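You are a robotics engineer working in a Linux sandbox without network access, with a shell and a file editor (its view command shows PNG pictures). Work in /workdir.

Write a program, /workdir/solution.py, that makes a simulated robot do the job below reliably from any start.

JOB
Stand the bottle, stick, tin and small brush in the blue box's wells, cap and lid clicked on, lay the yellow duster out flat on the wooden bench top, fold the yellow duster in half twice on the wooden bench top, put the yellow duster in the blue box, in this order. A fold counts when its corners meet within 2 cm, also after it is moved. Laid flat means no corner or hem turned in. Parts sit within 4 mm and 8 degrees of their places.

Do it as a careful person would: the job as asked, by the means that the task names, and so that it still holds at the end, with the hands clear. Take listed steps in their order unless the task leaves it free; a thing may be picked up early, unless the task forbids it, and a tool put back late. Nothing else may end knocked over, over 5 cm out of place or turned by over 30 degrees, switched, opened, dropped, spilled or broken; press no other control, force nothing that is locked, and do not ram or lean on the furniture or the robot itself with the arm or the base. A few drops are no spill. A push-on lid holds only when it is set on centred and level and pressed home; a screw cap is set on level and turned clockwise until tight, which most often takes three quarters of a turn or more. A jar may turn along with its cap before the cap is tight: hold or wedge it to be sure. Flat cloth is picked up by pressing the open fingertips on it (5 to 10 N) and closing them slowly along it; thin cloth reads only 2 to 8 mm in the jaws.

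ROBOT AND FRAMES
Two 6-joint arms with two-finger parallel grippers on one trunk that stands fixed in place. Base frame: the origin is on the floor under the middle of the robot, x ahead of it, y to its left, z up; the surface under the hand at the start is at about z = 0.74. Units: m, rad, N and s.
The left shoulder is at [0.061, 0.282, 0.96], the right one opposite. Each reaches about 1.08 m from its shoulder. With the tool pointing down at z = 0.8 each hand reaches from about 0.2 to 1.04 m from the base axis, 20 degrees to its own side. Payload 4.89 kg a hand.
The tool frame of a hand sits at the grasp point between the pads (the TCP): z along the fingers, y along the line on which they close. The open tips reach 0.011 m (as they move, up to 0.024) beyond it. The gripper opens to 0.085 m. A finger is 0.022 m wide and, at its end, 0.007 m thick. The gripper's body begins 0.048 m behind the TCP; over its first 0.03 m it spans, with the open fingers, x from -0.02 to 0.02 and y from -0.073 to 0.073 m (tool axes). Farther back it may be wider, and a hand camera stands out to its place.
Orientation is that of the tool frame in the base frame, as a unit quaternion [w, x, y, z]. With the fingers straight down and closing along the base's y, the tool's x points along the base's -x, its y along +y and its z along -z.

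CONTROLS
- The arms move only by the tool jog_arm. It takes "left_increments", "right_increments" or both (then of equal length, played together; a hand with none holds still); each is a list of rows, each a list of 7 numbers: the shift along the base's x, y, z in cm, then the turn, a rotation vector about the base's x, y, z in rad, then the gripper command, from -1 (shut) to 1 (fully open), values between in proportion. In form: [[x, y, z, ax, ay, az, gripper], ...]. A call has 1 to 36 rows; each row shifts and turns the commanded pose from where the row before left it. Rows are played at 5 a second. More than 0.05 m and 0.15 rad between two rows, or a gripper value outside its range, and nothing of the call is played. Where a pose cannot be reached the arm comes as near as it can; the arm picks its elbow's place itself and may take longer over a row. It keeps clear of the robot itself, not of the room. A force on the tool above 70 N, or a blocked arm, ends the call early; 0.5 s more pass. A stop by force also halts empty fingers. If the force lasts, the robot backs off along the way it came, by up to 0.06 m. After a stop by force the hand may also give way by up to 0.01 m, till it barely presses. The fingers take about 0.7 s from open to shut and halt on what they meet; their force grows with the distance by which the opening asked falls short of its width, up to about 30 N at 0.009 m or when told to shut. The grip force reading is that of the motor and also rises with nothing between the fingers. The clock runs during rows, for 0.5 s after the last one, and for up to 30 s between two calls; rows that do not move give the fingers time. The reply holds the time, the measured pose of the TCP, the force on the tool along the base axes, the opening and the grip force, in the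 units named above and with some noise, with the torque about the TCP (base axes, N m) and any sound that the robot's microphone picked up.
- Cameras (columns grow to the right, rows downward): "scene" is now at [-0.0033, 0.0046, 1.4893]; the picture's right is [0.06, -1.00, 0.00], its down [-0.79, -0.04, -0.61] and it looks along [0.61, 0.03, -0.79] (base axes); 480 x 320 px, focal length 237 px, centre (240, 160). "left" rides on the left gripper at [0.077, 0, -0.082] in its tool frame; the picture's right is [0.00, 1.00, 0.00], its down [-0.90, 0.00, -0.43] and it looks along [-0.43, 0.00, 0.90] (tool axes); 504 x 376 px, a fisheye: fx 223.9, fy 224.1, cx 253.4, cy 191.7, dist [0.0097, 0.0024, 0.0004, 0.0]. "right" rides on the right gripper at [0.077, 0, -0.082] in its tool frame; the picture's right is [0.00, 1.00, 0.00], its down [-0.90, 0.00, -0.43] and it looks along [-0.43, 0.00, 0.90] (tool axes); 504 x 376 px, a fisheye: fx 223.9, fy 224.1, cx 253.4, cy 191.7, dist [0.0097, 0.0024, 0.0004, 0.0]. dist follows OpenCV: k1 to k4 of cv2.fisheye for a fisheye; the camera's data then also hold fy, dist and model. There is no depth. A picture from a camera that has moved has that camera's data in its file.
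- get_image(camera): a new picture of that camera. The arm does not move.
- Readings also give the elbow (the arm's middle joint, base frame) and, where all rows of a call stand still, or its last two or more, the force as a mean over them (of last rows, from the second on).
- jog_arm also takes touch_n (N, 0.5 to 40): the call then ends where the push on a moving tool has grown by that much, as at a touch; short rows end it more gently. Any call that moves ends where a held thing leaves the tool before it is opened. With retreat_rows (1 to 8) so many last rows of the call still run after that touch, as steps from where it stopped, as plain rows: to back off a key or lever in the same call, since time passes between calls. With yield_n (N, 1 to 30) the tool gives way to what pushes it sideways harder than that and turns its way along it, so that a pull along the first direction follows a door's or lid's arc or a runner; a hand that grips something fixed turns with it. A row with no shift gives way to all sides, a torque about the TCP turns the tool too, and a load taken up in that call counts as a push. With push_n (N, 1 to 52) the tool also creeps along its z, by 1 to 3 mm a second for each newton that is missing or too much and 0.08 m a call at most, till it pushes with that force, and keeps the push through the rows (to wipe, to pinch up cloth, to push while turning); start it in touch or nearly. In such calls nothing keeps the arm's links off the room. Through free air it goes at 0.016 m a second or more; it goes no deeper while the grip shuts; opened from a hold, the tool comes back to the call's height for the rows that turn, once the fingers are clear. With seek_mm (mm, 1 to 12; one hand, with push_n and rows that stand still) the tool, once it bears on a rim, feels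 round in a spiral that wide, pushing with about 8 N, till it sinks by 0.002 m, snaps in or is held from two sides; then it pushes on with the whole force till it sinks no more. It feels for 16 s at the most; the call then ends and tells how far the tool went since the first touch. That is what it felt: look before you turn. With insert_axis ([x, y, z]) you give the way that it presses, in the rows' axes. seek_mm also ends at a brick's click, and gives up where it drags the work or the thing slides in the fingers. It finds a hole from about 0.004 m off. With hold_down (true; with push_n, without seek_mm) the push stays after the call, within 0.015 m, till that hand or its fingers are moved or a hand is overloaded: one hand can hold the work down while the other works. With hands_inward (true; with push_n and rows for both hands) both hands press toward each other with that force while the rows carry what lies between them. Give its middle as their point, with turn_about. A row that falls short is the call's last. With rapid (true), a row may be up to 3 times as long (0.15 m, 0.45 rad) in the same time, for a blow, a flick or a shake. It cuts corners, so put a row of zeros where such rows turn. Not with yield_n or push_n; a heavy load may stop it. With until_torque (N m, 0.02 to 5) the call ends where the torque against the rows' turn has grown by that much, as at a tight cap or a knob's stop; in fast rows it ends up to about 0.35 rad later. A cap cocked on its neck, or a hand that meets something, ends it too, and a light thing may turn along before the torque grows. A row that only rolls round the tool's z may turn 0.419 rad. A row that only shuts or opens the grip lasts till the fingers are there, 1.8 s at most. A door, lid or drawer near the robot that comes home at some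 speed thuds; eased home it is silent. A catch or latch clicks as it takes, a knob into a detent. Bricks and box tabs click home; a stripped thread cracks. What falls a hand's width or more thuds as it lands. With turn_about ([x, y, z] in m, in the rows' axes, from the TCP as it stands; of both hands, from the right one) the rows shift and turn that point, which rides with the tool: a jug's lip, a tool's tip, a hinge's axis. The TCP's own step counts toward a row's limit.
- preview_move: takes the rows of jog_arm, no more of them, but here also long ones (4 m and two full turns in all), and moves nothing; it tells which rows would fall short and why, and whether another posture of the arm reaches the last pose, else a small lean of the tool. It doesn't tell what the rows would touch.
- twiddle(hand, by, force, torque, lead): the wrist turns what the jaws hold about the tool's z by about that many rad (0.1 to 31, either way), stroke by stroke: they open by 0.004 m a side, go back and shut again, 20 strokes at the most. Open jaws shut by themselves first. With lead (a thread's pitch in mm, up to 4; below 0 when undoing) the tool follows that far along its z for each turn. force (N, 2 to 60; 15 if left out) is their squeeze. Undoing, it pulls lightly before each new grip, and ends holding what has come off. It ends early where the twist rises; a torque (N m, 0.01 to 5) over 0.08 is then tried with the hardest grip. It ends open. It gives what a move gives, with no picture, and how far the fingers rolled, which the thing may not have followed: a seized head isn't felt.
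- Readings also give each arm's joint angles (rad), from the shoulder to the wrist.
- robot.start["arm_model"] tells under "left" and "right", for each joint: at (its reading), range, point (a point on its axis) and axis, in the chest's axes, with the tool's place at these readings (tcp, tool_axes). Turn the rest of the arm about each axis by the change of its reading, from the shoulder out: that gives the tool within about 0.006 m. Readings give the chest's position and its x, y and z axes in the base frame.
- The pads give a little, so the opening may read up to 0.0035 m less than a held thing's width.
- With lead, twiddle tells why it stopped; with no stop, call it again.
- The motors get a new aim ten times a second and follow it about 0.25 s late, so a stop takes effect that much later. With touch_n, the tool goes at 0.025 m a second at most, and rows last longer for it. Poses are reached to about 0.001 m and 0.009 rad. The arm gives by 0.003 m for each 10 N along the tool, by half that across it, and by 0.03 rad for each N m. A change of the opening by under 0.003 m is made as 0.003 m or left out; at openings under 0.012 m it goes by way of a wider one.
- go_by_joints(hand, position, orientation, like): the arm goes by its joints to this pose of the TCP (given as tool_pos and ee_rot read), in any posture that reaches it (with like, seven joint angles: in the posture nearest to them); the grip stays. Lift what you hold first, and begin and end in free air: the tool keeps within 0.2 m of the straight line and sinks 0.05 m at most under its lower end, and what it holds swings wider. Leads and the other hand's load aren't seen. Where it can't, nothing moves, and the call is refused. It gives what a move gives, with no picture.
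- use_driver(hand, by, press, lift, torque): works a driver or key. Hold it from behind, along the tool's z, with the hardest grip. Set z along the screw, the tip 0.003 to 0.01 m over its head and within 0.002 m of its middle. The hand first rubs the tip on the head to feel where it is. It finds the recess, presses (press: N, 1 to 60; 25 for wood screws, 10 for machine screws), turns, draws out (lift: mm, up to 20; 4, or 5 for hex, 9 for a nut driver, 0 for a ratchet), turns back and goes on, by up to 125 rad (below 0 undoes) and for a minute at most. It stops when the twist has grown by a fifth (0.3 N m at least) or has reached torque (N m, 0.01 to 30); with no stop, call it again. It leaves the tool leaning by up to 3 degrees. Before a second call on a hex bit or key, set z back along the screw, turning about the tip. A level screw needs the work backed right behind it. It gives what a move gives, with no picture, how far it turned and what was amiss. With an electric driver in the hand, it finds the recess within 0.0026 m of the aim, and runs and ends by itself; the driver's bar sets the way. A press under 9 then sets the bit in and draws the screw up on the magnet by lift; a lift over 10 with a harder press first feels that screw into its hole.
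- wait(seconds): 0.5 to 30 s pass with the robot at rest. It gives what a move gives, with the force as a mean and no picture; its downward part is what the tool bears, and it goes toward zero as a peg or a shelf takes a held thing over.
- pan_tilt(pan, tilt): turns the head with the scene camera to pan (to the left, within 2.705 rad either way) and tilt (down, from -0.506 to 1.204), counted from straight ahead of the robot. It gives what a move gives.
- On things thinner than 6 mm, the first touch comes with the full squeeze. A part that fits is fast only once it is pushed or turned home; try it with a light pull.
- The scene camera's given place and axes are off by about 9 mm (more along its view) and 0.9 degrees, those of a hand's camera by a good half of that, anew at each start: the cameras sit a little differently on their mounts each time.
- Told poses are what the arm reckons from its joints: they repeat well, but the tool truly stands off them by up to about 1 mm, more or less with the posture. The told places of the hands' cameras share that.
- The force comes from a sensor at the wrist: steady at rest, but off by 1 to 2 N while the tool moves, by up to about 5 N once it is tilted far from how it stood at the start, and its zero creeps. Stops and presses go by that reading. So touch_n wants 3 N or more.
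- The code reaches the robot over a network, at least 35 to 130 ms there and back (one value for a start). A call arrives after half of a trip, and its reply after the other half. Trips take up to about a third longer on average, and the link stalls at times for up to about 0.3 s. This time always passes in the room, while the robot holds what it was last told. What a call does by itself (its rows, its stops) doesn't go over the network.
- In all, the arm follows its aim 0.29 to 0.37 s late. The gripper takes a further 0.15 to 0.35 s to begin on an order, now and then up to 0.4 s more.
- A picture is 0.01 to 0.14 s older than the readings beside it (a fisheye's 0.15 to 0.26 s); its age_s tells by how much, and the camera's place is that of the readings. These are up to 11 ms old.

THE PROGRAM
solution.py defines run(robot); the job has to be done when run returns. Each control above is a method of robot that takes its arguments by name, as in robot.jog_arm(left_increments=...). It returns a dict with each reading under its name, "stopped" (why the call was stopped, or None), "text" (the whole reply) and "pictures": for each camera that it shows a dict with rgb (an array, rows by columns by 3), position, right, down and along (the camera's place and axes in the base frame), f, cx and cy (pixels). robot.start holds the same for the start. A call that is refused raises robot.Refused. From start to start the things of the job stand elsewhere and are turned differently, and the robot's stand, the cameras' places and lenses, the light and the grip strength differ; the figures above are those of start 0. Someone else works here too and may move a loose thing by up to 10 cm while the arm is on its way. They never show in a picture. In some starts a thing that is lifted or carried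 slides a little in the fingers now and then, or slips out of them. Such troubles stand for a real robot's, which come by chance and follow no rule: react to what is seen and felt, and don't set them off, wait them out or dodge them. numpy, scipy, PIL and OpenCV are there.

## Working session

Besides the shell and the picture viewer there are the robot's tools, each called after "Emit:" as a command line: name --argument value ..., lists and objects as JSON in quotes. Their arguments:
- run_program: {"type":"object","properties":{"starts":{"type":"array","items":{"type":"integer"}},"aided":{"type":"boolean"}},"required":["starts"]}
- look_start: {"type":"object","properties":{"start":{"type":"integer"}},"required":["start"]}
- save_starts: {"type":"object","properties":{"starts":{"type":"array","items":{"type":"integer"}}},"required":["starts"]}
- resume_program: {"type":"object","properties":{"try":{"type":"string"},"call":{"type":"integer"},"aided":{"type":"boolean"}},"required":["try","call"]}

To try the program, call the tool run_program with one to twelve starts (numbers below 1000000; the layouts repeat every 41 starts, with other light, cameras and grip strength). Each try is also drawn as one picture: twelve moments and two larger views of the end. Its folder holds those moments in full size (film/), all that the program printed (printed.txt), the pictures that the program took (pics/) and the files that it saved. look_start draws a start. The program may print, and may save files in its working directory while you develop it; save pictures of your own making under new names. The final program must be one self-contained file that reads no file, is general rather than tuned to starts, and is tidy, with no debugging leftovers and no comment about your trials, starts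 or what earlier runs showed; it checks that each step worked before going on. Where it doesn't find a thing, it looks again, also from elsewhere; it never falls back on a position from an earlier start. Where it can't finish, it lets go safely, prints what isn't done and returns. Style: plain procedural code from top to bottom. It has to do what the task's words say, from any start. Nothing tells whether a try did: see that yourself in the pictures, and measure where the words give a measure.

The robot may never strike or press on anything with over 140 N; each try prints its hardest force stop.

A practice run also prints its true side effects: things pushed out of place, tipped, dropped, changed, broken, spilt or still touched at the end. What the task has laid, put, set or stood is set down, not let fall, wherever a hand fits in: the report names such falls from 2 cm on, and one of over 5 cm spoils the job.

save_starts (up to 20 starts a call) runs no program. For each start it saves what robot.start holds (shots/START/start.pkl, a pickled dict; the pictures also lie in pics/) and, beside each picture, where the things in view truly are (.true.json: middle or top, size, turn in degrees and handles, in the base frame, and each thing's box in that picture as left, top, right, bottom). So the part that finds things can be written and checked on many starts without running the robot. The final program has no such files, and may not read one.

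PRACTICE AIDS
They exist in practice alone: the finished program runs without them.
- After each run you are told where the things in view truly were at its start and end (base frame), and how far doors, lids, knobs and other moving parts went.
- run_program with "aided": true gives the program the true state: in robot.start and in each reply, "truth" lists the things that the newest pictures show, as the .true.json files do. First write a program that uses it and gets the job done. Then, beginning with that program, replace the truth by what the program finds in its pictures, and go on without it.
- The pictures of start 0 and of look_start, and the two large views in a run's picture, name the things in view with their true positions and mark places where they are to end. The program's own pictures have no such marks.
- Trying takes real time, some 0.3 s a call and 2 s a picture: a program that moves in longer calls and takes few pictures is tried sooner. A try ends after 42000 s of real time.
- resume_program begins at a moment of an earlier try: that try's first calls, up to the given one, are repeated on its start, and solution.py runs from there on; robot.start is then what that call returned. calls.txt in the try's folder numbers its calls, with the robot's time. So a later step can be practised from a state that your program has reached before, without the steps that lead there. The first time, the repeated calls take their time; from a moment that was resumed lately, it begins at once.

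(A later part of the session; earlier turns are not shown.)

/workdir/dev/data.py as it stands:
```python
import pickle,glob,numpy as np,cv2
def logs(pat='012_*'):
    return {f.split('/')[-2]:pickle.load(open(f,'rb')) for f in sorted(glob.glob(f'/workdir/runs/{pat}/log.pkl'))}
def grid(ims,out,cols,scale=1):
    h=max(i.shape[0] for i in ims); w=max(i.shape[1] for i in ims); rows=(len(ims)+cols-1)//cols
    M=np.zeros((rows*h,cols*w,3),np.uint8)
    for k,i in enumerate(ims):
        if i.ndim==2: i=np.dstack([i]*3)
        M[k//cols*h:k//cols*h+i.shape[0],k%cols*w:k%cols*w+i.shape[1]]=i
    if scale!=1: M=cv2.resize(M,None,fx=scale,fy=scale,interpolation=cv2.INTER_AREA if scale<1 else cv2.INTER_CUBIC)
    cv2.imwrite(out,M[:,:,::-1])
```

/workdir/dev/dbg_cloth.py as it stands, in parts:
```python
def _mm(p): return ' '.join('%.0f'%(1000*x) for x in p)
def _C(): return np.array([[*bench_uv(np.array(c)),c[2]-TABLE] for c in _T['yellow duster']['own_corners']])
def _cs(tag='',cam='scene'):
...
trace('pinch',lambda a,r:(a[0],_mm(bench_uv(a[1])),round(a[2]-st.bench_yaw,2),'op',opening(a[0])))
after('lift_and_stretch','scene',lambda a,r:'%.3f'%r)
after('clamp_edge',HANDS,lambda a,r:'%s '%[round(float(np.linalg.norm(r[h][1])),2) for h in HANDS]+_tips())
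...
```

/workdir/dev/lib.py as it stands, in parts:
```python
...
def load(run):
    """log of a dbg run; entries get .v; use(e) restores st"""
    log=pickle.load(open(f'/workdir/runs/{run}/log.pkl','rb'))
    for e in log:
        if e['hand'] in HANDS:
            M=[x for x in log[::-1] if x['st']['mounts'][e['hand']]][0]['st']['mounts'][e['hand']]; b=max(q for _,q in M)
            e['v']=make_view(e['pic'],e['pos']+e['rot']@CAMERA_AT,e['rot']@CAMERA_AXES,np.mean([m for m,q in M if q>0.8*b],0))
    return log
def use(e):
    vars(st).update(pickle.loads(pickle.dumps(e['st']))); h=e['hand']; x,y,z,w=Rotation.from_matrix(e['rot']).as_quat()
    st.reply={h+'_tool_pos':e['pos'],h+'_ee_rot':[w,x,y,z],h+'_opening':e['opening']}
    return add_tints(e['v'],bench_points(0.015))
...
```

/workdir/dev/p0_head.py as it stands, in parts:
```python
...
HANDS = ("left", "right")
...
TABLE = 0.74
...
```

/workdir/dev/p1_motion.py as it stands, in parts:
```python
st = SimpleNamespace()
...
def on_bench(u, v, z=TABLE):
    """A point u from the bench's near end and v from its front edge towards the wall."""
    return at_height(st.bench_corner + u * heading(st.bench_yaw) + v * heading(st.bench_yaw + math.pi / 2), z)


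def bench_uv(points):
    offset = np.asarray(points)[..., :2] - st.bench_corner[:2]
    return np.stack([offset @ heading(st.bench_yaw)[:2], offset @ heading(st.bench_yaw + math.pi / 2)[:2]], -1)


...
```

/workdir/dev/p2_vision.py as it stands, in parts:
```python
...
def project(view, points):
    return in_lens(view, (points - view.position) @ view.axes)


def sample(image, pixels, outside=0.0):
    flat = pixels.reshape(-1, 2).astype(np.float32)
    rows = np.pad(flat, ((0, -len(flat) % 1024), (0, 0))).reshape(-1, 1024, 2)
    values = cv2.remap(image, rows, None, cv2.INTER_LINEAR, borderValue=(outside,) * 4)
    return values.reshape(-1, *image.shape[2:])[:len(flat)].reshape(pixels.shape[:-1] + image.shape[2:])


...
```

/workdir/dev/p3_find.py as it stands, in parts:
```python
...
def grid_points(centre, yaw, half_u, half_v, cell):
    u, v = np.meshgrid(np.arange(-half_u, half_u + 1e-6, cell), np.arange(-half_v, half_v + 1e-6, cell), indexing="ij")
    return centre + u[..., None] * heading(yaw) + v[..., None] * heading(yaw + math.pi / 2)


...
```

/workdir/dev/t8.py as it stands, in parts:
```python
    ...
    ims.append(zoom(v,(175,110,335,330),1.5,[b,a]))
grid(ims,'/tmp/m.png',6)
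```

Emit:
run_program --starts '[39,18,3,1,2,10,0,5,13,26,32,40]' --aided true

```text
start 39: the program ran to its end; ended at 422 s after 227 calls; force stops 0; side effects: none; picture: runs/044_start39/film.png
truly, at the start (base frame, m): cleaner bottle middle [0.828, -0.15, 0.79], turned -136.0 degrees; filler stick middle [0.918, -0.148, 0.769], turned 134.0 degrees; wax tin middle [0.727, -0.044, 0.759], turned -52.0 degrees; seam brush middle [0.983, -0.078, 0.757], turned -44.0 degrees; bottle cap middle [0.654, 0.14, 0.753], turned 6.0 degrees; tin lid middle [0.864, -0.076, 0.745], turned 19.0 degrees; yellow duster middle [0.737, 0.069, 0.758], its own corners [[0.76, 0.125, 0.75], [0.832, 0.111, 0.744], [0.665, 0.01, 0.741], [0.64, 0.072, 0.741]], 26% lying open; wooden bench top top [1.135, -0.378, 0.74], turned -45.0 degrees; blue box top [0.542, -0.118, 0.744], turned -45.0 degrees; green tray middle [0.707, -0.396, 0.752], turned -45.0 degrees; care kit box middle [0.569, -0.145, 0.756], turned -45.0 degrees
truly, at the end (base frame, m): cleaner bottle middle [0.707, -0.171, 0.804], turned -107.0 degrees; filler stick middle [0.67, -0.206, 0.783], turned 164.0 degrees; wax tin middle [0.629, -0.244, 0.773], turned 56.0 degrees; seam brush middle [0.962, -0.159, 0.753], turned -38.0 degrees; bottle cap middle [0.654, 0.14, 0.753], turned 6.0 degrees; tin lid middle [0.864, -0.076, 0.745], turned 19.0 degrees; yellow duster middle [0.737, 0.069, 0.757], its own corners [[0.76, 0.125, 0.75], [0.832, 0.111, 0.744], [0.665, 0.01, 0.741], [0.64, 0.072, 0.741]], 27% lying open; wooden bench top top [1.135, -0.378, 0.74], turned -45.0 degrees; blue box top [0.544, -0.118, 0.744], turned -46.0 degrees; green tray middle [0.707, -0.396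, 0.752], turned -45.0 degrees
  [102] STOP stopped in row 10 (right hand): the held thing left the tool; the commanded pose is now th
  [102] heard: thud
brush: stopped in row 10 (right hand): the held thing left the tool; the commanded pose is now the measured one
  [129] STOP stopped in row 2 (right hand): the held thing left the tool; the commanded pose is now the
brush: the part is not in the right hand
brush: the brush is not where it was
brush: the fingers met something on their way to the brush
brush: the part is not in the right hand
brush: the part is not in the right hand
Not done: the brush is not in the box

start 18: the program crashed; ended at 495 s after 269 calls; force stops 0; side effects: none; picture: runs/044_start18/film.png
truly, at the start (base frame, m): cleaner bottle middle [0.601, 0.134, 0.79], turned -35.0 degrees; filler stick middle [0.926, -0.094, 0.769], turned -58.0 degrees; wax tin middle [0.827, -0.173, 0.759], turned 163.0 degrees; seam brush middle [0.911, 0.081, 0.757], turned 27.0 degrees; bottle cap middle [0.652, 0.091, 0.753], turned -45.0 degrees; tin lid middle [0.74, 0.013, 0.745], turned -54.0 degrees; yellow duster middle [0.738, 0.14, 0.758], its own corners [[0.76, 0.196, 0.75], [0.832, 0.182, 0.745], [0.666, 0.078, 0.741], [0.641, 0.142, 0.741]], 26% lying open; wooden bench top top [1.135, -0.307, 0.74], turned -45.0 degrees; blue box top [0.542, -0.047, 0.744], turned -45.0 degrees; green tray middle [0.707, -0.325, 0.752], turned -45.0 degrees; care kit box middle [0.569, -0.074, 0.756], turned -45.0 degrees
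truly, at the end (base frame, m): cleaner bottle middle [0.708, -0.098, 0.804], turned 25.0 degrees; filler stick middle [0.672, -0.134, 0.783], turned -27.0 degrees; wax tin middle [0.632, -0.173, 0.773], turned -147.0 degrees; seam brush middle [0.591, -0.217, 0.771], turned -45.0 degrees; bottle cap middle [0.708, -0.098, 0.846], turned 15.0 degrees; tin lid middle [0.632, -0.173, 0.79], turned 59.0 degrees; yellow duster middle [0.785, 0.172, 0.751], its own corners [[0.638, 0.168, 0.741], [0.837, 0.014, 0.766], [0.65, 0.161, 0.742], [0.809, 0.308, 0.741]], 40% lying open; wooden bench top top [1.135, -0.307, 0.74], turned -45.0 degrees; blue box top [0.544, -0.048, 0.744], turned -45.0 degrees; green tray middle [0.707, -0.325, 0.752], turned -45.0 degrees
cap: the duster lay on the cap
duster: the duster did not open out
  [268] SHORT  left hand out of reach: row 3 (row 3: joint 3 at its end (1 is at the shoulder); short by 0.026 m and 0.0 rad) right_tool_pos: [0.8464,
Traceback (most recent call last):
  File "solution.py", line 1546, in run
    try: _run(_Spy(robot))
         ~~~~^^^^^^^^^^^^^
  File "solution.py", line 1501, in run
    pack_duster()
    ~~~~~~~~~~~^^
  File "solution.py", line 1475, in pack_duster
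    shape = fold(lay_out(), st.lane, 0.003)
                 ~~~~~~~^^
  File "solution.py", line 1332, in lay_out
    take_diagonal(see_duster("left", (0.17, st.lane - 0.03)))
                  ~~~~~~~~~~^^^^^^^^^^^^^^^^^^^^^^^^^^^^^^^^
  File "solution.py", line 1558, in g
    r=f(*a,**k); _cs('%s %s'%(name,show(a,r)),cam); return r
  File "solution.py", line 1153, in see_duster
    approach(hand, *pose(hand, on_bench(*place, TABLE + height) + 0.06 * heading(yaw), yaw))
    ~~~~~~~~^^^^^^^^^^^^^^^^^^^^^^^^^^^^^^^^^^^^^^^^^^^^^^^^^^^^^^^^^^^^^^^^^^^^^^^^^^^^^^^^
  File "solution.py", line 727, in approach
    stopped = travel({hand: way_over(hand, position, yaw, lean)}, step)
                            ~~~~~~~~^^^^^^^^^^^^^^^^^^^^^^^^^^^
  File "solution.py", line 714, in way_over
    return [poses[0], poses[-1], (position, yaw, lean)]
            ^^^^^
UnboundLocalError: cannot access local variable 'poses' where it is not associated with a value

start 3: the program crashed; ended at 507 s after 266 calls; force stops 0; side effects: none; picture: runs/044_start3/film.png
truly, at the start (base frame, m): cleaner bottle middle [0.558, 0.1, 0.79], turned -55.0 degrees; filler stick middle [0.712, -0.04, 0.769], turned -98.0 degrees; wax tin middle [0.833, 0.028, 0.759], turned -64.0 degrees; seam brush middle [0.781, -0.229, 0.757], turned -124.0 degrees; bottle cap middle [0.965, 0.135, 0.753], turned 58.0 degrees; tin lid middle [0.639, 0.192, 0.745], turned 114.0 degrees; yellow duster middle [0.702, 0.104, 0.757], its own corners [[0.724, 0.16, 0.75], [0.797, 0.146, 0.744], [0.629, 0.045, 0.741], [0.605, 0.107, 0.741]], 26% lying open; wooden bench top top [1.1, -0.343, 0.74], turned -45.0 degrees; blue box top [0.507, -0.082, 0.744], turned -45.0 degrees; green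 tray middle [0.672, -0.36, 0.752], turned -45.0 degrees; care kit box middle [0.534, -0.109, 0.756], turned -45.0 degrees
truly, at the end (base frame, m): cleaner bottle middle [0.675, -0.135, 0.804], turned 6.0 degrees; filler stick middle [0.638, -0.171, 0.783], turned -23.0 degrees; wax tin middle [0.597, -0.209, 0.773], turned 20.0 degrees; seam brush middle [0.556, -0.252, 0.771], turned 135.0 degrees; bottle cap middle [0.675, -0.135, 0.846], turned 119.0 degrees; tin lid middle [0.597, -0.209, 0.79], turned 174.0 degrees; yellow duster middle [0.761, 0.14, 0.743], its own corners [[0.758, 0.351, 0.743], [0.586, 0.16, 0.78], [0.836, 0.02, 0.742], [0.917, 0.134, 0.741]], 78% lying open; wooden bench top top [1.1, -0.343, 0.74], turned -45.0 degrees; blue box top [0.51, -0.084, 0.744], turned -45.0 degrees; green tray middle [0.672, -0.36, 0.752], turned -45.0 degrees
brush: the brush is not where it was
duster: the duster does not lie flat
  [265] SHORT  left hand out of reach: row 2 (row 2: joint 3 at its end (1 is at the shoulder); short by 0.021 m and 0.0 rad) right_tool_pos: [0.4203,
Traceback (most recent call last):
  File "solution.py", line 1546, in run
    try: _run(_Spy(robot))
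         ~~~~^^^^^^^^^^^^^
  File "solution.py", line 1501, in run
    pack_duster()
    ~~~~~~~~~~~^^
  File "solution.py", line 1475, in pack_duster
    shape = fold(lay_out(), st.lane, 0.003)
                 ~~~~~~~^^
  File "solution.py", line 1332, in lay_out
    take_diagonal(see_duster("left", (0.17, st.lane - 0.03)))
                  ~~~~~~~~~~^^^^^^^^^^^^^^^^^^^^^^^^^^^^^^^^
  File "solution.py", line 1558, in g
    r=f(*a,**k); _cs('%s %s'%(name,show(a,r)),cam); return r
  File "solution.py", line 1153, in see_duster
    approach(hand, *pose(hand, on_bench(*place, TABLE + height) + 0.06 * heading(yaw), yaw))
    ~~~~~~~~^^^^^^^^^^^^^^^^^^^^^^^^^^^^^^^^^^^^^^^^^^^^^^^^^^^^^^^^^^^^^^^^^^^^^^^^^^^^^^^^
  File "solution.py", line 727, in approach
    stopped = travel({hand: way_over(hand, position, yaw, lean)}, step)
                            ~~~~~~~~^^^^^^^^^^^^^^^^^^^^^^^^^^^
  File "solution.py", line 714, in way_over
    return [poses[0], poses[-1], (position, yaw, lean)]
            ^^^^^
UnboundLocalError: cannot access local variable 'poses' where it is not associated with a value

start 1: the program ran to its end; ended at 673 s after 315 calls; force stops 0; side effects: duster is still touched; picture: runs/044_start1/film.png
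truly, at the start (base frame, m): cleaner bottle middle [0.847, -0.181, 0.79], turned -179.0 degrees; filler stick middle [0.767, -0.067, 0.769], turned 86.0 degrees; wax tin middle [0.643, -0.044, 0.759], turned -47.0 degrees; seam brush middle [0.768, -0.149, 0.757], turned 54.0 degrees; bottle cap middle [0.836, -0.016, 0.753], turned -96.0 degrees; tin lid middle [0.72, -0.106, 0.745], turned -52.0 degrees; yellow duster middle [0.666, 0.069, 0.758], its own corners [[0.689, 0.125, 0.75], [0.762, 0.111, 0.744], [0.594, 0.008, 0.741], [0.57, 0.071, 0.741]], 25% lying open; wooden bench top top [1.064, -0.378, 0.74], turned -45.0 degrees; blue box top [0.471, -0.118, 0.744], turned -45.0 degrees; green tray middle [0.636, -0.396, 0.752], turned -45.0 degrees; care kit box middle [0.499, -0.145, 0.756], turned -45.0 degrees
truly, at the end (base frame, m): cleaner bottle middle [0.636, -0.169, 0.804], turned -147.0 degrees; filler stick middle [0.599, -0.205, 0.783], turned 161.0 degrees; wax tin middle [0.56, -0.244, 0.773], turned 77.0 degrees; seam brush middle [0.519, -0.286, 0.771], turned -45.0 degrees; bottle cap middle [0.636, -0.169, 0.846], turned -36.0 degrees; tin lid middle [0.56, -0.244, 0.79], turned 23.0 degrees; yellow duster middle [0.449, -0.515, 0.841], its own corners [[0.409, -0.532, 0.777], [0.465, -0.545, 0.651], [0.383, -0.538, 0.748], [0.412, -0.477, 0.999]], 16% lying open; wooden bench top top [1.064, -0.378, 0.74], turned -45.0 degrees; blue box top [0.472, -0.118, 0.744], turned -45.0 degrees; green tray middle [0.636, -0.396, 0.752], turned -45.0 degrees; care kit box middle [0.499, -0.145, 0.756], turned -45.0 degrees
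duster: no corner of the duster was found
duster: the duster did not open out
  [312] SHORT right hand out of reach: row 10 (row 10: the arm would meet the other arm; short by 0.006 m and 0.0 rad) right joints allow a turn about
Not done: the hands did not get where they should
  [313] SHORT  left hand out of reach: row 2 (row 2: the arm would meet the other arm; short by 0.042 m and 0.087 rad) right_tool_pos: [0.6317, 0.1128
  [314] SHORT  left hand out of reach: row 2 (row 2: the arm would meet the other arm; short by 0.044 m and 0.087 rad) right_tool_pos: [0.6317, 0.1128

start 2: the program ran to its end; ended at 507 s after 249 calls; force stops 0; side effects: duster on the floor; picture: runs/044_start2/film.png
truly, at the start (base frame, m): cleaner bottle middle [0.597, 0.216, 0.79], turned -53.0 degrees; filler stick middle [0.89, 0.126, 0.769], turned -162.0 degrees; wax tin middle [0.71, 0.031, 0.759], turned -15.0 degrees; seam brush middle [0.829, -0.189, 0.757], turned 104.0 degrees; bottle cap middle [0.617, 0.126, 0.753], turned -45.0 degrees; tin lid middle [0.919, 0.04, 0.745], turned 136.0 degrees; yellow duster middle [0.703, 0.175, 0.758], its own corners [[0.724, 0.231, 0.75], [0.797, 0.217, 0.745], [0.631, 0.114, 0.741], [0.606, 0.177, 0.741]], 26% lying open; wooden bench top top [1.1, -0.272, 0.74], turned -45.0 degrees; blue box top [0.507, -0.012, 0.744], turned -45.0 degrees; care kit box middle [0.534, -0.039, 0.756], turned -45.0 degrees; green tray middle [0.672, -0.29, 0.752], turned -45.0 degrees
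truly, at the end (base frame, m): cleaner bottle middle [0.675, -0.062, 0.804], turned 9.0 degrees; filler stick middle [0.639, -0.099, 0.783], turned -101.0 degrees; wax tin middle [0.598, -0.137, 0.773], turned 81.0 degrees; seam brush middle [0.557, -0.181, 0.771], turned -44.0 degrees; bottle cap middle [0.675, -0.062, 0.846], turned 7.0 degrees; tin lid middle [0.598, -0.137, 0.79], turned -163.0 degrees; yellow duster middle [0.674, 0.352, 0.068], its own corners [[0.695, 0.411, 0.016], [0.706, 0.388, 0.043], [0.736, 0.306, 0.168], [0.677, 0.423, 0.001]], 15% lying open; wooden bench top top [1.1, -0.272, 0.74], turned -45.0 degrees; blue box top [0.51, -0.012, 0.744], turned -45.0 degrees; green tray middle [0.672, -0.29, 0.752], turned -45.0 degrees
cap: the duster lay on the cap
  [237] STOP stopped in row 10 (right hand): the held thing left the tool; the commanded pose is now th
duster: the duster is not to be seen
  [247] SHORT right hand out of reach: row 7 (row 7: the arm would meet the other arm; short by 0.011 m and 0.0 rad) right joints allow a turn about t
Not done: the hands did not get where they should

start 10: the program crashed; ended at 332 s after 194 calls; force stops 0; side effects: none; picture: runs/044_start10/film.png
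truly, at the start (base frame, m): cleaner bottle middle [0.548, 0.176, 0.79], turned -42.0 degrees; filler stick middle [0.755, -0.18, 0.769], turned -65.0 degrees; wax tin middle [0.709, 0.051, 0.759], turned -56.0 degrees; seam brush middle [1.03, 0.12, 0.757], turned -90.0 degrees; bottle cap middle [0.687, 0.3, 0.753], turned -42.0 degrees; tin lid middle [0.859, -0.028, 0.745], turned 31.0 degrees; yellow duster middle [0.702, 0.175, 0.757], its own corners [[0.724, 0.231, 0.75], [0.797, 0.217, 0.744], [0.629, 0.116, 0.741], [0.605, 0.178, 0.741]], 26% lying open; wooden bench top top [1.1, -0.272, 0.74], turned -45.0 degrees; blue box top [0.507, -0.012, 0.744], turned -45.0 degrees; care kit box middle [0.534, -0.039, 0.756], turned -45.0 degrees; green tray middle [0.672, -0.29, 0.752], turned -45.0 degrees
truly, at the end (base frame, m): cleaner bottle middle [0.673, -0.065, 0.804], turned 19.0 degrees; filler stick middle [0.637, -0.1, 0.783], turned -34.0 degrees; wax tin middle [0.597, -0.138, 0.773], turned 69.0 degrees; seam brush middle [0.556, -0.181, 0.771], turned -45.0 degrees; bottle cap middle [0.673, -0.065, 0.846], turned 63.0 degrees; tin lid middle [0.597, -0.138, 0.79], turned 60.0 degrees; yellow duster middle [0.702, 0.175, 0.757], its own corners [[0.724, 0.231, 0.75], [0.797, 0.217, 0.744], [0.629, 0.116, 0.741], [0.605, 0.178, 0.741]], 26% lying open; wooden bench top top [1.1, -0.272, 0.74], turned -45.0 degrees; blue box top [0.509, -0.013, 0.744], turned -45.0 degrees; green tray middle [0.672, -0.29, 0.752], turned -45.0 degrees
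duster: the left hand cannot reach [0.75 0.21 0.76]
Traceback (most recent call last):
  File "solution.py", line 1546, in run
    try: _run(_Spy(robot))
         ~~~~^^^^^^^^^^^^^
  File "solution.py", line 1501, in run
    pack_duster()
    ~~~~~~~~~~~^^
  File "solution.py", line 1475, in pack_duster
    shape = fold(lay_out(), st.lane, 0.003)
                 ~~~~~~~^^
  File "solution.py", line 1332, in lay_out
    take_diagonal(see_duster("left", (0.17, st.lane - 0.03)))
                  ~~~~~~~~~~^^^^^^^^^^^^^^^^^^^^^^^^^^^^^^^^
  File "solution.py", line 1558, in g
    r=f(*a,**k); _cs('%s %s'%(name,show(a,r)),cam); return r
  File "solution.py", line 1153, in see_duster
    approach(hand, *pose(hand, on_bench(*place, TABLE + height) + 0.06 * heading(yaw), yaw))
    ~~~~~~~~^^^^^^^^^^^^^^^^^^^^^^^^^^^^^^^^^^^^^^^^^^^^^^^^^^^^^^^^^^^^^^^^^^^^^^^^^^^^^^^^
  File "solution.py", line 727, in approach
    stopped = travel({hand: way_over(hand, position, yaw, lean)}, step)
                            ~~~~~~~~^^^^^^^^^^^^^^^^^^^^^^^^^^^
  File "solution.py", line 714, in way_over
    return [poses[0], poses[-1], (position, yaw, lean)]
            ^^^^^
UnboundLocalError: cannot access local variable 'poses' where it is not associated with a value

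start 0: the program ran to its end; ended at 672 s after 324 calls; force stops 0; side effects: duster is still touched; picture: runs/044_start0/film.png
truly, at the start (base frame, m): cleaner bottle middle [0.538, 0.165, 0.79], turned -14.0 degrees; filler stick middle [0.855, -0.075, 0.769], turned 116.0 degrees; wax tin middle [0.64, 0.012, 0.759], turned -47.0 degrees; seam brush middle [0.957, 0.1, 0.757], turned 68.0 degrees; bottle cap middle [0.581, 0.09, 0.753], turned -45.0 degrees; tin lid middle [0.828, 0.036, 0.745], turned -30.0 degrees; yellow duster middle [0.667, 0.14, 0.759], its own corners [[0.689, 0.196, 0.75], [0.762, 0.181, 0.745], [0.595, 0.08, 0.741], [0.57, 0.142, 0.741]], 26% lying open; wooden bench top top [1.064, -0.308, 0.74], turned -45.0 degrees; blue box top [0.471, -0.047, 0.744], turned -45.0 degrees; green tray middle [0.636, -0.325, 0.752], turned -45.0 degrees; care kit box middle [0.499, -0.074, 0.756], turned -45.0 degrees
truly, at the end (base frame, m): cleaner bottle middle [0.635, -0.101, 0.804], turned 45.0 degrees; filler stick middle [0.599, -0.136, 0.783], turned 146.0 degrees; wax tin middle [0.56, -0.175, 0.773], turned 97.0 degrees; seam brush middle [0.517, -0.219, 0.771], turned -45.0 degrees; bottle cap middle [0.635, -0.101, 0.846], turned 14.0 degrees; tin lid middle [0.56, -0.175, 0.79], turned 31.0 degrees; yellow duster middle [0.446, -0.508, 0.817], its own corners [[0.419, -0.437, 0.743], [0.404, -0.504, 0.962], [0.514, -0.409, 0.759], [0.413, -0.584, 0.637]], 21% lying open; wooden bench top top [1.064, -0.308, 0.74], turned -45.0 degrees; blue box top [0.471, -0.05, 0.744], turned -45.0 degrees; green tray middle [0.636, -0.325, 0.752], turned -45.0 degrees
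cap: the duster lay on the cap
duster: no corner of the duster was found
duster: the duster did not open out
  [321] SHORT right hand out of reach: row 10 (row 10: the arm would meet the other arm; short by 0.011 m and 0.0 rad) right joints allow a turn about
Not done: the hands did not get where they should
  [322] SHORT  left hand out of reach: row 2 (row 2: the arm would meet the other arm; short by 0.037 m and 0.087 rad) right_tool_pos: [0.6292, 0.184,
  [323] SHORT  left hand out of reach: row 2 (row 2: the arm would meet the other arm; short by 0.045 m and 0.105 rad) right_tool_pos: [0.6293, 0.184,

start 5: the program ran to its end; ended at 518 s after 265 calls; force stops 0; side effects: none; picture: runs/044_start5/film.png
truly, at the start (base frame, m): cleaner bottle middle [0.88, 0.007, 0.79], turned -112.0 degrees; filler stick middle [0.581, 0.223, 0.769], turned 16.0 degrees; wax tin middle [0.64, 0.021, 0.759], turned -37.0 degrees; seam brush middle [0.816, 0.138, 0.757], turned 113.0 degrees; bottle cap middle [0.761, -0.177, 0.753], turned -145.0 degrees; tin lid middle [0.819, -0.069, 0.745], turned -42.0 degrees; yellow duster middle [0.666, 0.14, 0.758], its own corners [[0.689, 0.196, 0.75], [0.762, 0.182, 0.744], [0.594, 0.081, 0.741], [0.569, 0.142, 0.741]], 26% lying open; wooden bench top top [1.064, -0.307, 0.74], turned -45.0 degrees; blue box top [0.471, -0.047, 0.744], turned -45.0 degrees; green tray middle [0.636, -0.325, 0.752], turned -45.0 degrees; care kit box middle [0.499, -0.074, 0.756], turned -45.0 degrees
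truly, at the end (base frame, m): cleaner bottle middle [0.635, -0.098, 0.804], turned -53.0 degrees; filler stick middle [0.6, -0.134, 0.783], turned 62.0 degrees; wax tin middle [0.561, -0.174, 0.773], turned 81.0 degrees; seam brush middle [0.519, -0.217, 0.772], turned 135.0 degrees; bottle cap middle [0.635, -0.098, 0.846], turned -116.0 degrees; tin lid middle [0.561, -0.174, 0.79], turned 33.0 degrees; yellow duster middle [0.726, 0.191, 0.742], its own corners [[0.676, 0.393, 0.721], [0.937, 0.242, 0.741], [0.727, 0.035, 0.742], [0.518, 0.148, 0.741]], 90% lying open; wooden bench top top [1.064, -0.307, 0.74], turned -45.0 degrees; blue box top [0.471, -0.047, 0.744], turned -45.0 degrees; green tray middle [0.636, -0.325, 0.752], turned -45.0 degrees
  [208] STOP stopped in row 10 (right hand): the held thing left the tool; the commanded pose is now th
duster: stopped in row 10 (right hand): the held thing left the tool; the commanded pose is now the measured one
duster: the duster does not lie flat
Not done: the duster is not folded and in the box

start 13: the program ran to its end; ended at 645 s after 302 calls; force stops 0; side effects: none; picture: runs/044_start13/film.png
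truly, at the start (base frame, m): cleaner bottle middle [0.48, 0.116, 0.79], turned -97.0 degrees; filler stick middle [0.649, -0.08, 0.769], turned 32.0 degrees; wax tin middle [0.769, 0.101, 0.759], turned 51.0 degrees; seam brush middle [0.683, -0.026, 0.757], turned 1.0 degrees; bottle cap middle [0.552, 0.162, 0.753], turned -112.0 degrees; tin lid middle [0.771, -0.266, 0.745], turned -127.0 degrees; yellow duster middle [0.631, 0.104, 0.757], its own corners [[0.654, 0.16, 0.75], [0.726, 0.146, 0.744], [0.559, 0.045, 0.741], [0.534, 0.107, 0.741]], 26% lying open; wooden bench top top [1.029, -0.343, 0.74], turned -45.0 degrees; blue box top [0.436, -0.082, 0.744], turned -45.0 degrees; green tray middle [0.601, -0.361, 0.752], turned -45.0 degrees; care kit box middle [0.463, -0.11, 0.756], turned -45.0 degrees
truly, at the end (base frame, m): cleaner bottle middle [0.603, -0.135, 0.804], turned -37.0 degrees; filler stick middle [0.566, -0.171, 0.783], turned 168.0 degrees; wax tin middle [0.526, -0.208, 0.773], turned 135.0 degrees; seam brush middle [0.485, -0.252, 0.771], turned -45.0 degrees; bottle cap middle [0.603, -0.135, 0.846], turned -22.0 degrees; tin lid middle [0.526, -0.208, 0.79], turned -81.0 degrees; yellow duster middle [0.704, 0.153, 0.743], its own corners [[0.51, 0.121, 0.743], [0.706, -0.029, 0.741], [0.917, 0.194, 0.741], [0.654, 0.357, 0.74]], 83% lying open; wooden bench top top [1.029, -0.343, 0.74], turned -45.0 degrees; blue box top [0.438, -0.083, 0.744], turned -45.0 degrees; green tray middle [0.601, -0.361, 0.752], turned -45.0 degrees
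duster: no corner of the duster was found
duster: the duster does not lie flat
Not done: the duster is not folded and in the box

start 26: the program ran to its end; ended at 428 s after 238 calls; force stops 0; side effects: duster is still touched; picture: runs/044_start26/film.png
truly, at the start (base frame, m): cleaner bottle middle [0.577, 0.207, 0.79], turned -41.0 degrees; filler stick middle [0.796, -0.139, 0.769], turned -92.0 degrees; wax tin middle [0.616, -0.016, 0.759], turned -47.0 degrees; seam brush middle [0.671, -0.185, 0.757], turned 140.0 degrees; bottle cap middle [1.032, 0.063, 0.753], turned 94.0 degrees; tin lid middle [0.743, -0.008, 0.745], turned 13.0 degrees; yellow duster middle [0.631, 0.104, 0.757], its own corners [[0.654, 0.16, 0.75], [0.726, 0.146, 0.744], [0.559, 0.045, 0.741], [0.534, 0.107, 0.741]], 26% lying open; wooden bench top top [1.029, -0.343, 0.74], turned -45.0 degrees; blue box top [0.436, -0.082, 0.744], turned -45.0 degrees; care kit box middle [0.463, -0.11, 0.756], turned -45.0 degrees; green tray middle [0.601, -0.361, 0.752], turned -45.0 degrees
truly, at the end (base frame, m): cleaner bottle middle [0.6, -0.133, 0.804], turned 19.0 degrees; filler stick middle [0.564, -0.169, 0.783], turned -56.0 degrees; wax tin middle [0.524, -0.209, 0.773], turned 73.0 degrees; seam brush middle [0.482, -0.253, 0.771], turned -45.0 degrees; bottle cap middle [0.6, -0.133, 0.846], turned 154.0 degrees; tin lid middle [0.524, -0.209, 0.79], turned 73.0 degrees; yellow duster middle [0.435, -0.492, 0.819], its own corners [[0.411, -0.554, 0.753], [0.404, -0.488, 0.966], [0.411, -0.549, 0.736], [0.479, -0.453, 0.624]], 15% lying open; wooden bench top top [1.029, -0.343, 0.74], turned -45.0 degrees; blue box top [0.436, -0.083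, 0.744], turned -45.0 degrees; green tray middle [0.601, -0.361, 0.752], turned -45.0 degrees; care kit box middle [0.463, -0.11, 0.756], turned -45.0 degrees
duster: the duster did not open out
  [235] SHORT right hand out of reach: row 10 (row 10: the arm would meet the other arm; short by 0.008 m and 0.0 rad) right joints allow a turn about
Not done: the hands did not get where they should
  [236] SHORT  left hand out of reach: row 2 (row 2: the arm would meet the other arm; short by 0.042 m and 0.087 rad) right_tool_pos: [0.5946, 0.1498
  [237] SHORT  left hand out of reach: row 2 (row 2: the arm would meet the other arm; short by 0.044 m and 0.105 rad) right_tool_pos: [0.5946, 0.1498

start 32: the program crashed; ended at 567 s after 289 calls; force stops 0; side effects: none; picture: runs/044_start32/film.png
truly, at the start (base frame, m): cleaner bottle middle [0.528, 0.125, 0.79], turned 125.0 degrees; filler stick middle [0.809, -0.014, 0.769], turned 104.0 degrees; wax tin middle [0.919, 0.035, 0.759], turned 154.0 degrees; seam brush middle [0.729, -0.137, 0.757], turned -137.0 degrees; bottle cap middle [0.589, 0.051, 0.753], turned -44.0 degrees; tin lid middle [0.663, 0.006, 0.745], turned -35.0 degrees; yellow duster middle [0.666, 0.14, 0.758], its own corners [[0.689, 0.196, 0.75], [0.762, 0.181, 0.744], [0.595, 0.082, 0.741], [0.569, 0.142, 0.741]], 26% lying open; wooden bench top top [1.064, -0.307, 0.74], turned -45.0 degrees; blue box top [0.471, -0.047, 0.744], turned -45.0 degrees; green tray middle [0.636, -0.325, 0.752], turned -45.0 degrees; care kit box middle [0.499, -0.074, 0.756], turned -45.0 degrees
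truly, at the end (base frame, m): cleaner bottle middle [0.637, -0.098, 0.804], turned -174.0 degrees; filler stick middle [0.6, -0.134, 0.783], turned 164.0 degrees; wax tin middle [0.562, -0.173, 0.773], turned -146.0 degrees; seam brush middle [0.519, -0.216, 0.771], turned 135.0 degrees; bottle cap middle [0.637, -0.098, 0.846], turned -15.0 degrees; tin lid middle [0.562, -0.173, 0.79], turned 39.0 degrees; yellow duster middle [0.742, 0.211, 0.744], its own corners [[0.533, 0.215, 0.741], [0.711, 0.402, 0.741], [0.846, 0.255, 0.741], [0.763, 0.004, 0.741]], 75% lying open; wooden bench top top [1.064, -0.307, 0.74], turned -45.0 degrees; blue box top [0.472, -0.047, 0.744], turned -45.0 degrees; green tray middle [0.636, -0.325, 0.752], turned -45.0 degrees
cap: the duster lay on the cap
  [197] STOP stopped in row 15 (left hand): it sank and bears again, or is held from two sides; the com
duster: the duster does not lie flat
Traceback (most recent call last):
  File "solution.py", line 1546, in run
    try: _run(_Spy(robot))
         ~~~~^^^^^^^^^^^^^
  File "solution.py", line 1501, in run
    pack_duster()
    ~~~~~~~~~~~^^
  File "solution.py", line 1475, in pack_duster
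    shape = fold(lay_out(), st.lane, 0.003)
                 ~~~~~~~^^
  File "solution.py", line 1332, in lay_out
    take_diagonal(see_duster("left", (0.17, st.lane - 0.03)))
                  ~~~~~~~~~~^^^^^^^^^^^^^^^^^^^^^^^^^^^^^^^^
  File "solution.py", line 1558, in g
    r=f(*a,**k); _cs('%s %s'%(name,show(a,r)),cam); return r
  File "solution.py", line 1153, in see_duster
    approach(hand, *pose(hand, on_bench(*place, TABLE + height) + 0.06 * heading(yaw), yaw))
    ~~~~~~~~^^^^^^^^^^^^^^^^^^^^^^^^^^^^^^^^^^^^^^^^^^^^^^^^^^^^^^^^^^^^^^^^^^^^^^^^^^^^^^^^
  File "solution.py", line 727, in approach
    stopped = travel({hand: way_over(hand, position, yaw, lean)}, step)
                            ~~~~~~~~^^^^^^^^^^^^^^^^^^^^^^^^^^^
  File "solution.py", line 714, in way_over
    return [poses[0], poses[-1], (position, yaw, lean)]
            ^^^^^
UnboundLocalError: cannot access local variable 'poses' where it is not associated with a value

start 40: the program ran to its end; ended at 463 s after 243 calls; force stops 0; side effects: none; picture: runs/044_start40/film.png
truly, at the start (base frame, m): cleaner bottle middle [0.808, -0.133, 0.79], turned -158.0 degrees; filler stick middle [0.742, -0.217, 0.769], turned -78.0 degrees; wax tin middle [0.806, 0.092, 0.759], turned -58.0 degrees; seam brush middle [0.83, -0.036, 0.757], turned 27.0 degrees; bottle cap middle [0.684, 0.048, 0.753], turned -80.0 degrees; tin lid middle [0.73, -0.003, 0.745], turned -42.0 degrees; yellow duster middle [0.702, 0.174, 0.757], its own corners [[0.724, 0.231, 0.75], [0.797, 0.217, 0.744], [0.629, 0.116, 0.741], [0.605, 0.178, 0.741]], 27% lying open; wooden bench top top [1.1, -0.272, 0.74], turned -45.0 degrees; blue box top [0.507, -0.012, 0.744], turned -45.0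 degrees; care kit box middle [0.534, -0.039, 0.756], turned -45.0 degrees; green tray middle [0.672, -0.29, 0.752], turned -45.0 degrees
truly, at the end (base frame, m): cleaner bottle middle [0.672, -0.062, 0.804], turned -128.0 degrees; filler stick middle [0.636, -0.098, 0.783], turned -34.0 degrees; wax tin middle [0.596, -0.138, 0.773], turned 2.0 degrees; seam brush middle [0.554, -0.181, 0.771], turned -45.0 degrees; bottle cap middle [0.672, -0.062, 0.846], turned 40.0 degrees; tin lid middle [0.596, -0.138, 0.79], turned 3.0 degrees; yellow duster middle [0.827, 0.051, 0.756], its own corners [[0.736, 0.032, 0.756], [0.906, 0.109, 0.741], [0.818, 0.035, 0.741], [0.784, 0.005, 0.745]], 21% lying open; wooden bench top top [1.1, -0.272, 0.74], turned -45.0 degrees; blue box top [0.507, -0.012, 0.744], turned -45.0 degrees; green tray middle [0.672, -0.29, 0.752], turned -45.0 degrees
  [214] STOP stopped in row 23 (left hand): the held thing left the tool; the commanded pose is now the
duster: stopped in row 23 (left hand): the held thing left the tool; the commanded pose is now the measured one
  [238] STOP stopped in row 25 (left hand): the held thing left the tool; the commanded pose is now the
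duster: stopped in row 25 (left hand): the held thing left the tool; the commanded pose is now the measured one
Not done: the duster is not folded and in the box
```

```bash
cd /workdir/runs; for s in 18 3 5 13 32 26 2 40; do echo "== $s"; grep -v "SHORT\|^  \[" 044_start$s/say.txt | sed 's/see_duster /see/; s/lift_and_stretch/STRETCH/; s/^\[[0-9]* /[/' | cut -c1-125 | grep -v "open 0.2[567]$" ; done
```

```text
== 18
[206s p21] pinch left 157 389 -6.87 op 0.002
cap: the duster lay on the cap
[354s p34] see 133 500 9 | 181 554 1 | 172 367 1 | 117 414 3 open 0.23
[371s p34] pinch left 161 515 -2.16 op 0.0076
[385s p35] see 124 609 1 | 96 720 25 | 230 568 12 | 316 462 1 open 0.36
[407s p35] pinch left 298 499 2.02 op 0.0015
[422s p36] see 255 551 8 | 409 472 1 | 225 543 3 | 102 691 8 open 0.4
[433s p36] pinch right 364 471 3.1 op 0.0015
[439s p37] STRETCH 0.381 121 401 84 | 268 232 270 | 99 385 117 | -32 565 238 open 0.2
[449s p38] see 156 411 1 | 404 387 40 | 142 421 1 | 158 680 11 open 0.43
[465s p38] pinch left 178 443 0.55 op 0.0024
[471s p39] STRETCH 0.211 260 666 329 | 244 389 340 | 251 675 337 | 245 613 72 open 0.15
[483s p40] see -11 624 -105 | -69 394 23 | -21 632 -107 | 96 624 0 open 0.29
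duster: the duster did not open out
== 3
brush: the brush is not where it was
[364s p34] pinch left 167 494 -2.12 op 0.0046
[378s p35] see 158 618 1 | 92 701 57 | 196 551 1 | 257 470 2 open 0.28
[398s p35] pinch left 224 459 1.8 op 0.0076
[413s p36] see 226 499 1 | 338 437 3 | 153 614 1 | 106 651 15 open 0.39
[428s p36] pinch right 314 470 2.21 op 0.0023
[434s p37] STRETCH 0.340 106 390 61 | 259 251 261 | 48 417 136 | -9 514 241 open 0.18
[445s p38] see 130 397 2 | 402 402 35 | 124 476 2 | 162 643 14 open 0.47
[461s p38] pinch left 155 430 0.86 op 0.0023
[468s p39] STRETCH 0.223 246 668 333 | 267 375 317 | 263 516 110 | 274 650 87 open 0.12
[481s p40] see -3 633 -112 | -51 374 19 | 194 503 2 | 157 632 1 open 0.6
[488s p40] shape_of sides 230 245 yaw 4.2 gap 31 near -4 639, -10 397, far 178 645, 209 440,
[502s p41] see 18 648 3 | 31 391 40 | 307 468 2 | 284 606 1 open 0.78
[502s p41] shape_of sides 308 250 yaw -0.8 gap 28 near 17 645, 16 396, far 301 627, 316 404,
duster: the duster does not lie flat
== 5
[312s p28] pinch left 165 494 -2.25 op 0.0032
[325s p29] see 139 643 9 | 88 709 55 | 208 593 1 | 295 502 1 open 0.29
[348s p29] pinch left 269 533 2.29 op 0.0014
[364s p30] see 218 568 10 | 331 391 2 | 197 601 1 | 100 699 21 open 0.4
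[375s p30] pinch right 309 428 2.19 op 0.0011
duster: stopped in row 10 (right hand): the held thing left the tool; the commanded pose is now the measured one
[396s p31] see 236 690 28 | 76 522 1 | 234 732 2 | 190 693 24 open 0.32
[408s p31] pinch left 96 558 0.95 op 0.0022
[423s p32] see 219 551 6 | 99 692 57 | 286 522 1 | 295 362 1 open 0.45
[439s p32] pinch right 270 395 2.12 op 0.0043
[445s p33] STRETCH 0.363 107 409 89 | -31 559 286 | 131 381 121 | 287 242 240 open 0.15
[456s p34] see 120 440 1 | 175 715 4 | 189 429 1 | 414 376 6 open 0.5
[467s p34] pinch left 162 451 0.6 op 0.0022
[473s p35] STRETCH 0.227 260 683 323 | 243 637 89 | 224 372 131 | 238 391 297 open 0.14
[487s p36] see 4 645 -109 | 197 662 1 | 119 372 1 | -35 373 -15 open 0.66
[495s p36] shape_of sides 213 286 yaw -15.8 gap 27 near 12 663, -58 421, far 193 632, 130 361,
[510s p37] see -19 619 -19 | 272 697 1 | 270 402 2 | 42 334 1 open 0.9
[510s p37] shape_of sides 305 297 yaw 13.3 gap 35 near -10 618, 42 336, far 268 692, 304 412,
duster: the duster does not lie flat
Not done: the duster is not folded and in the box
== 13
[328s p28] pinch left 161 496 -2.43 op 0.0053
[342s p29] see 144 615 6 | 87 706 38 | 217 576 1 | 273 444 8 open 0.32
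[364s p29] pinch left 230 457 2.66 op 0.0021
[406s p30] pinch left 257 522 2.02 op 0.0038
[422s p31] see 62 686 38 | 170 495 1 | 280 506 4 | 304 551 17 open 0.29
[446s p31] pinch left 240 516 1.96 op 0.0024
duster: no corner of the duster was found
[496s p33] pinch left 245 498 2.75 op 0.0038
[513s p34] see 85 696 72 | 219 466 1 | 321 449 1 | 247 484 25 open 0.28
[534s p34] pinch left 286 472 2.57 op 0.0018
[550s p35] see 304 408 2 | 185 645 3 | 158 603 2 | 274 577 6 open 0.29
[562s p35] pinch right 280 442 2.18 op 0.0021
[567s p36] STRETCH 0.318 258 258 276 | 61 465 203 | -28 497 87 | 158 349 27 open 0.13
[578s p37] see 403 412 39 | 175 568 1 | 13 576 2 | 174 333 1 open 0.74
[594s p37] pinch left 158 375 0.76 op 0.0018
[602s p38] STRETCH 0.234 255 360 337 | 232 406 111 | 284 680 91 | 254 657 286 open 0.14
[615s p39] see -50 365 27 | 173 396 1 | 170 704 2 | -8 622 -129 open 0.63
[623s p39] shape_of sides 212 279 yaw -8.9 gap 40 near 7 678, -35 425, far 176 662, 171 399,
[637s p40] see 55 360 3 | 300 392 1 | 292 699 1 | -9 629 0 open 0.83
[637s p40] shape_of sides 307 272 yaw 12.1 gap 36 near -9 626, 52 370, far 289 697, 311 435,
duster: the duster does not lie flat
Not done: the duster is not folded and in the box
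== 32
[217s p21] pinch left 156 375 -6.23 op 0.0016
cap: the duster lay on the cap
[376s p34] pinch left 147 376 2.01 op 0.0023
[392s p35] see 349 498 1 | 224 506 2 | 78 668 1 | 157 657 1 open 0.33
[416s p35] pinch left 314 509 2.04 op 0.0113
[432s p36] see 75 680 28 | 247 507 1 | 365 496 1 | 219 475 1 open 0.29
[459s p36] pinch left 343 530 2.26 op 0.0055
[475s p37] see 272 369 9 | 211 591 1 | 77 692 1 | 241 616 4 open 0.35
[491s p37] pinch right 254 411 1.95 op 0.0064
[496s p38] STRETCH 0.323 268 260 271 | 112 431 75 | -56 556 228 | 100 432 136 open 0.13
[508s p39] see 410 415 23 | 139 466 1 | 86 671 1 | 157 486 1 open 0.5
[518s p39] pinch left 143 490 0.67 op 0.0016
[525s p40] STRETCH 0.239 271 354 328 | 249 643 273 | 233 637 106 | 243 403 119 open 0.13
[538s p41] see -37 359 22 | 12 576 -133 | 69 647 1 | 181 405 1 open 0.53
[547s p41] shape_of sides 209 240 yaw 3.2 gap 39 near -5 624, -29 399, far 142 634, 178 408,
[562s p42] see 3 393 1 | -3 651 1 | 196 642 1 | 315 406 1 open 0.75
[562s p42] shape_of sides 297 255 yaw 1.9 gap 36 near 1 643, 13 392, far 274 630, 306 405,
duster: the duster does not lie flat
== 26
[311s p28] pinch left 164 494 -2.23 op 0.0031
[345s p29] pinch left 249 522 1.94 op 0.0021
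[360s p30] see 247 569 25 | 370 422 2 | 189 573 1 | 97 698 25 open 0.38
[371s p30] pinch right 341 451 2.35 op 0.0016
[377s p31] STRETCH 0.380 107 407 126 | 275 234 261 | 99 403 83 | -40 570 254 open 0.17
[388s p32] see 185 471 17 | 424 390 27 | 135 423 1 | 164 696 1 open 0.49
[400s p32] pinch left 166 447 0.68 op 0.0023
[406s p33] STRETCH 0.234 260 628 331 | 241 384 300 | 247 679 332 | 259 671 90 open 0.16
[419s p34] see -10 610 -61 | -56 384 -10 | 7 635 -109 | 189 675 1 open 0.35
duster: the duster did not open out
Not done: the hands did not get where they should
== 2
[237s p21] pinch left 158 390 -6.84 op 0.004
cap: the duster lay on the cap
[387s p34] see 139 500 8 | 183 560 1 | 180 377 1 | 115 420 2 open 0.23
[400s p34] pinch left 160 523 -2.17 op 0.0035
[437s p35] pinch left 264 517 2.06 op 0.0016
[453s p36] see 240 540 12 | 380 426 9 | 183 577 1 | 85 685 60 open 0.5
[465s p36] pinch right 349 451 2.44 op 0.0
[477s p36] pinch right 343 456 2.44 op 0.0184
[486s p37] STRETCH 0.487 -47 552 -3 | 145 508 9 | -86 602 -11 | -89 596 291 open 0.29
duster: the duster is not to be seen
Not done: the hands did not get where they should
== 40
[300s p28] pinch left 168 493 -2.15 op 0.0065
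[313s p29] see 151 640 3 | 92 710 44 | 200 600 10 | 249 453 1 open 0.29
[340s p29] pinch left 260 472 2.42 op 0.0043
[356s p30] see 235 526 16 | 331 444 3 | 194 583 1 | 107 669 39 open 0.39
[377s p30] pinch left 302 472 2.37 op 0.0019
duster: stopped in row 23 (left hand): the held thing left the tool; the commanded pose is now the measured one
[395s p31] see 354 371 1 | 368 354 1 | 337 452 1 | 279 553 1 open 0.23
[408s p31] pinch left 351 400 2.02 op 0.0067
[424s p32] see 144 642 0 | 93 712 47 | 207 516 19 | 305 465 1 open 0.32
[445s p32] pinch left 282 496 2.26 op 0.0016
duster: stopped in row 25 (left hand): the held thing left the tool; the commanded pose is now the measured one
Not done: the duster is not folded and in the box
```

```bash
cd /workdir/dev; cat > show.py <<'E'
# show.py [-n cols] [-s size] run:idx,idx ... : hand pictures rectified on the bench (raw with r suffix), scene pictures cropped
from lib import *
a=sys.argv[1:]; N=6; S=200; U,V,H=0.17,0.5,0.24
while a[0][0]=='-':
    if a[0]=='-n': N=int(a[1])
    if a[0]=='-s': S=int(a[1])
    if a[0]=='-c': U,V,H=map(float,a[1].split(','))
    a=a[2:]
ims=[]
for x in a:
    r,idx=x.split(':'); r=r.replace('s','_start'); log=load(r)
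    for i in idx.split(','):
        e=log[int(i.rstrip('r'))]; cell=2*H/S
        if e['hand'] in HANDS and i[-1]!='r':
            v=use(e); pts=grid_points(on_bench(U,V,TABLE+0.002),st.bench_yaw,H,H,cell/2)
            im=cv2.resize(np.clip(sample(v.rgb,project(v,pts)),0,255).astype(np.uint8),(S,S),interpolation=cv2.INTER_AREA)
            for c in e['truth']['yellow duster']['own_corners']:
                u,w=bench_uv(np.array(c)); cv2.circle(im,(int((w-V+H)/cell),int((u-U+H)/cell)),2,(0,0,255),-1)
            im=np.ascontiguousarray(im[::-1,::-1])
        elif e['hand'] in HANDS: im=cv2.resize(np.ascontiguousarray(e['pic']['rgb'][30:300,117:387]),(S,S),interpolation=cv2.INTER_AREA)
        else: im=cv2.resize(np.ascontiguousarray(e['pic']['rgb'][10:190,100:280]),(S,S),interpolation=cv2.INTER_CUBIC)
        cv2.putText(im,'%s:%s'%(r[9:],i),(2,12),0,0.42,(255,255,255)); ims.append(im)
while len(ims)%N and len(ims)>N: ims.append(ims[0]*0)
cv2.imwrite('/tmp/m.png',np.vstack([np.hstack(ims[k:k+N]) for k in range(0,len(ims),N)])[...,::-1])
E
rm -f /tmp/m.png; python3 show.py 044s3:35,36,37,38,39,41 044s5:30,32,33,34,35,37 044s13:30,35,36,37,38,40 044s32:36,37,38,39,40,42 044s26:29,30,31,32,33,34
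```

```text
(no output)
```

View /tmp/m.png

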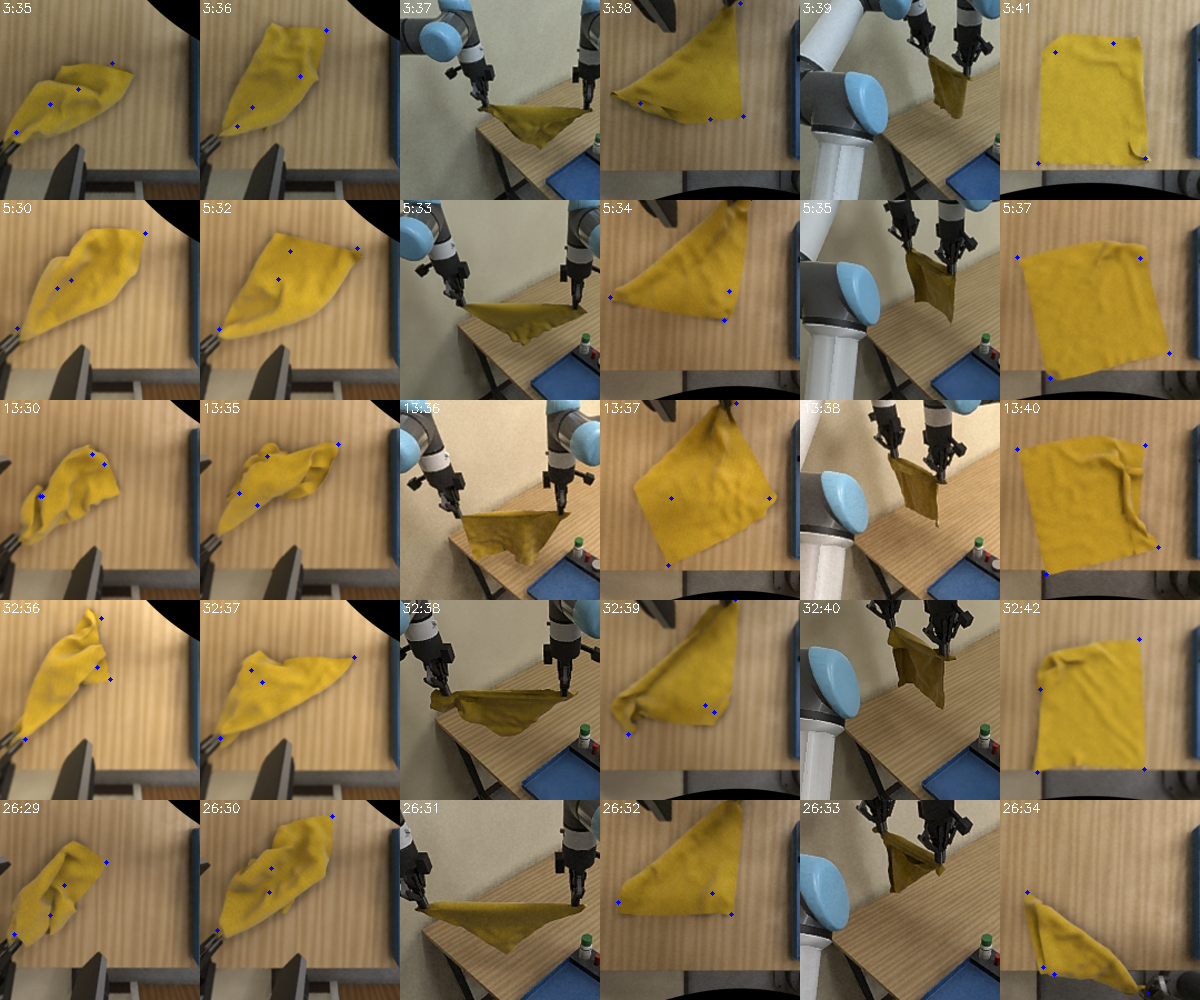

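```bash
cd /workdir/dev; rm -f /tmp/m.png; python3 show.py -n 4 -s 300 -c 0.14,0.52,0.21 044s3:40 044s5:36 044s13:39 044s32:41 044s3:41 044s5:37 044s13:40 044s32:42; python3 -c "import mujoco" 2>&1 | tail -1
```

```text
(no output)
```

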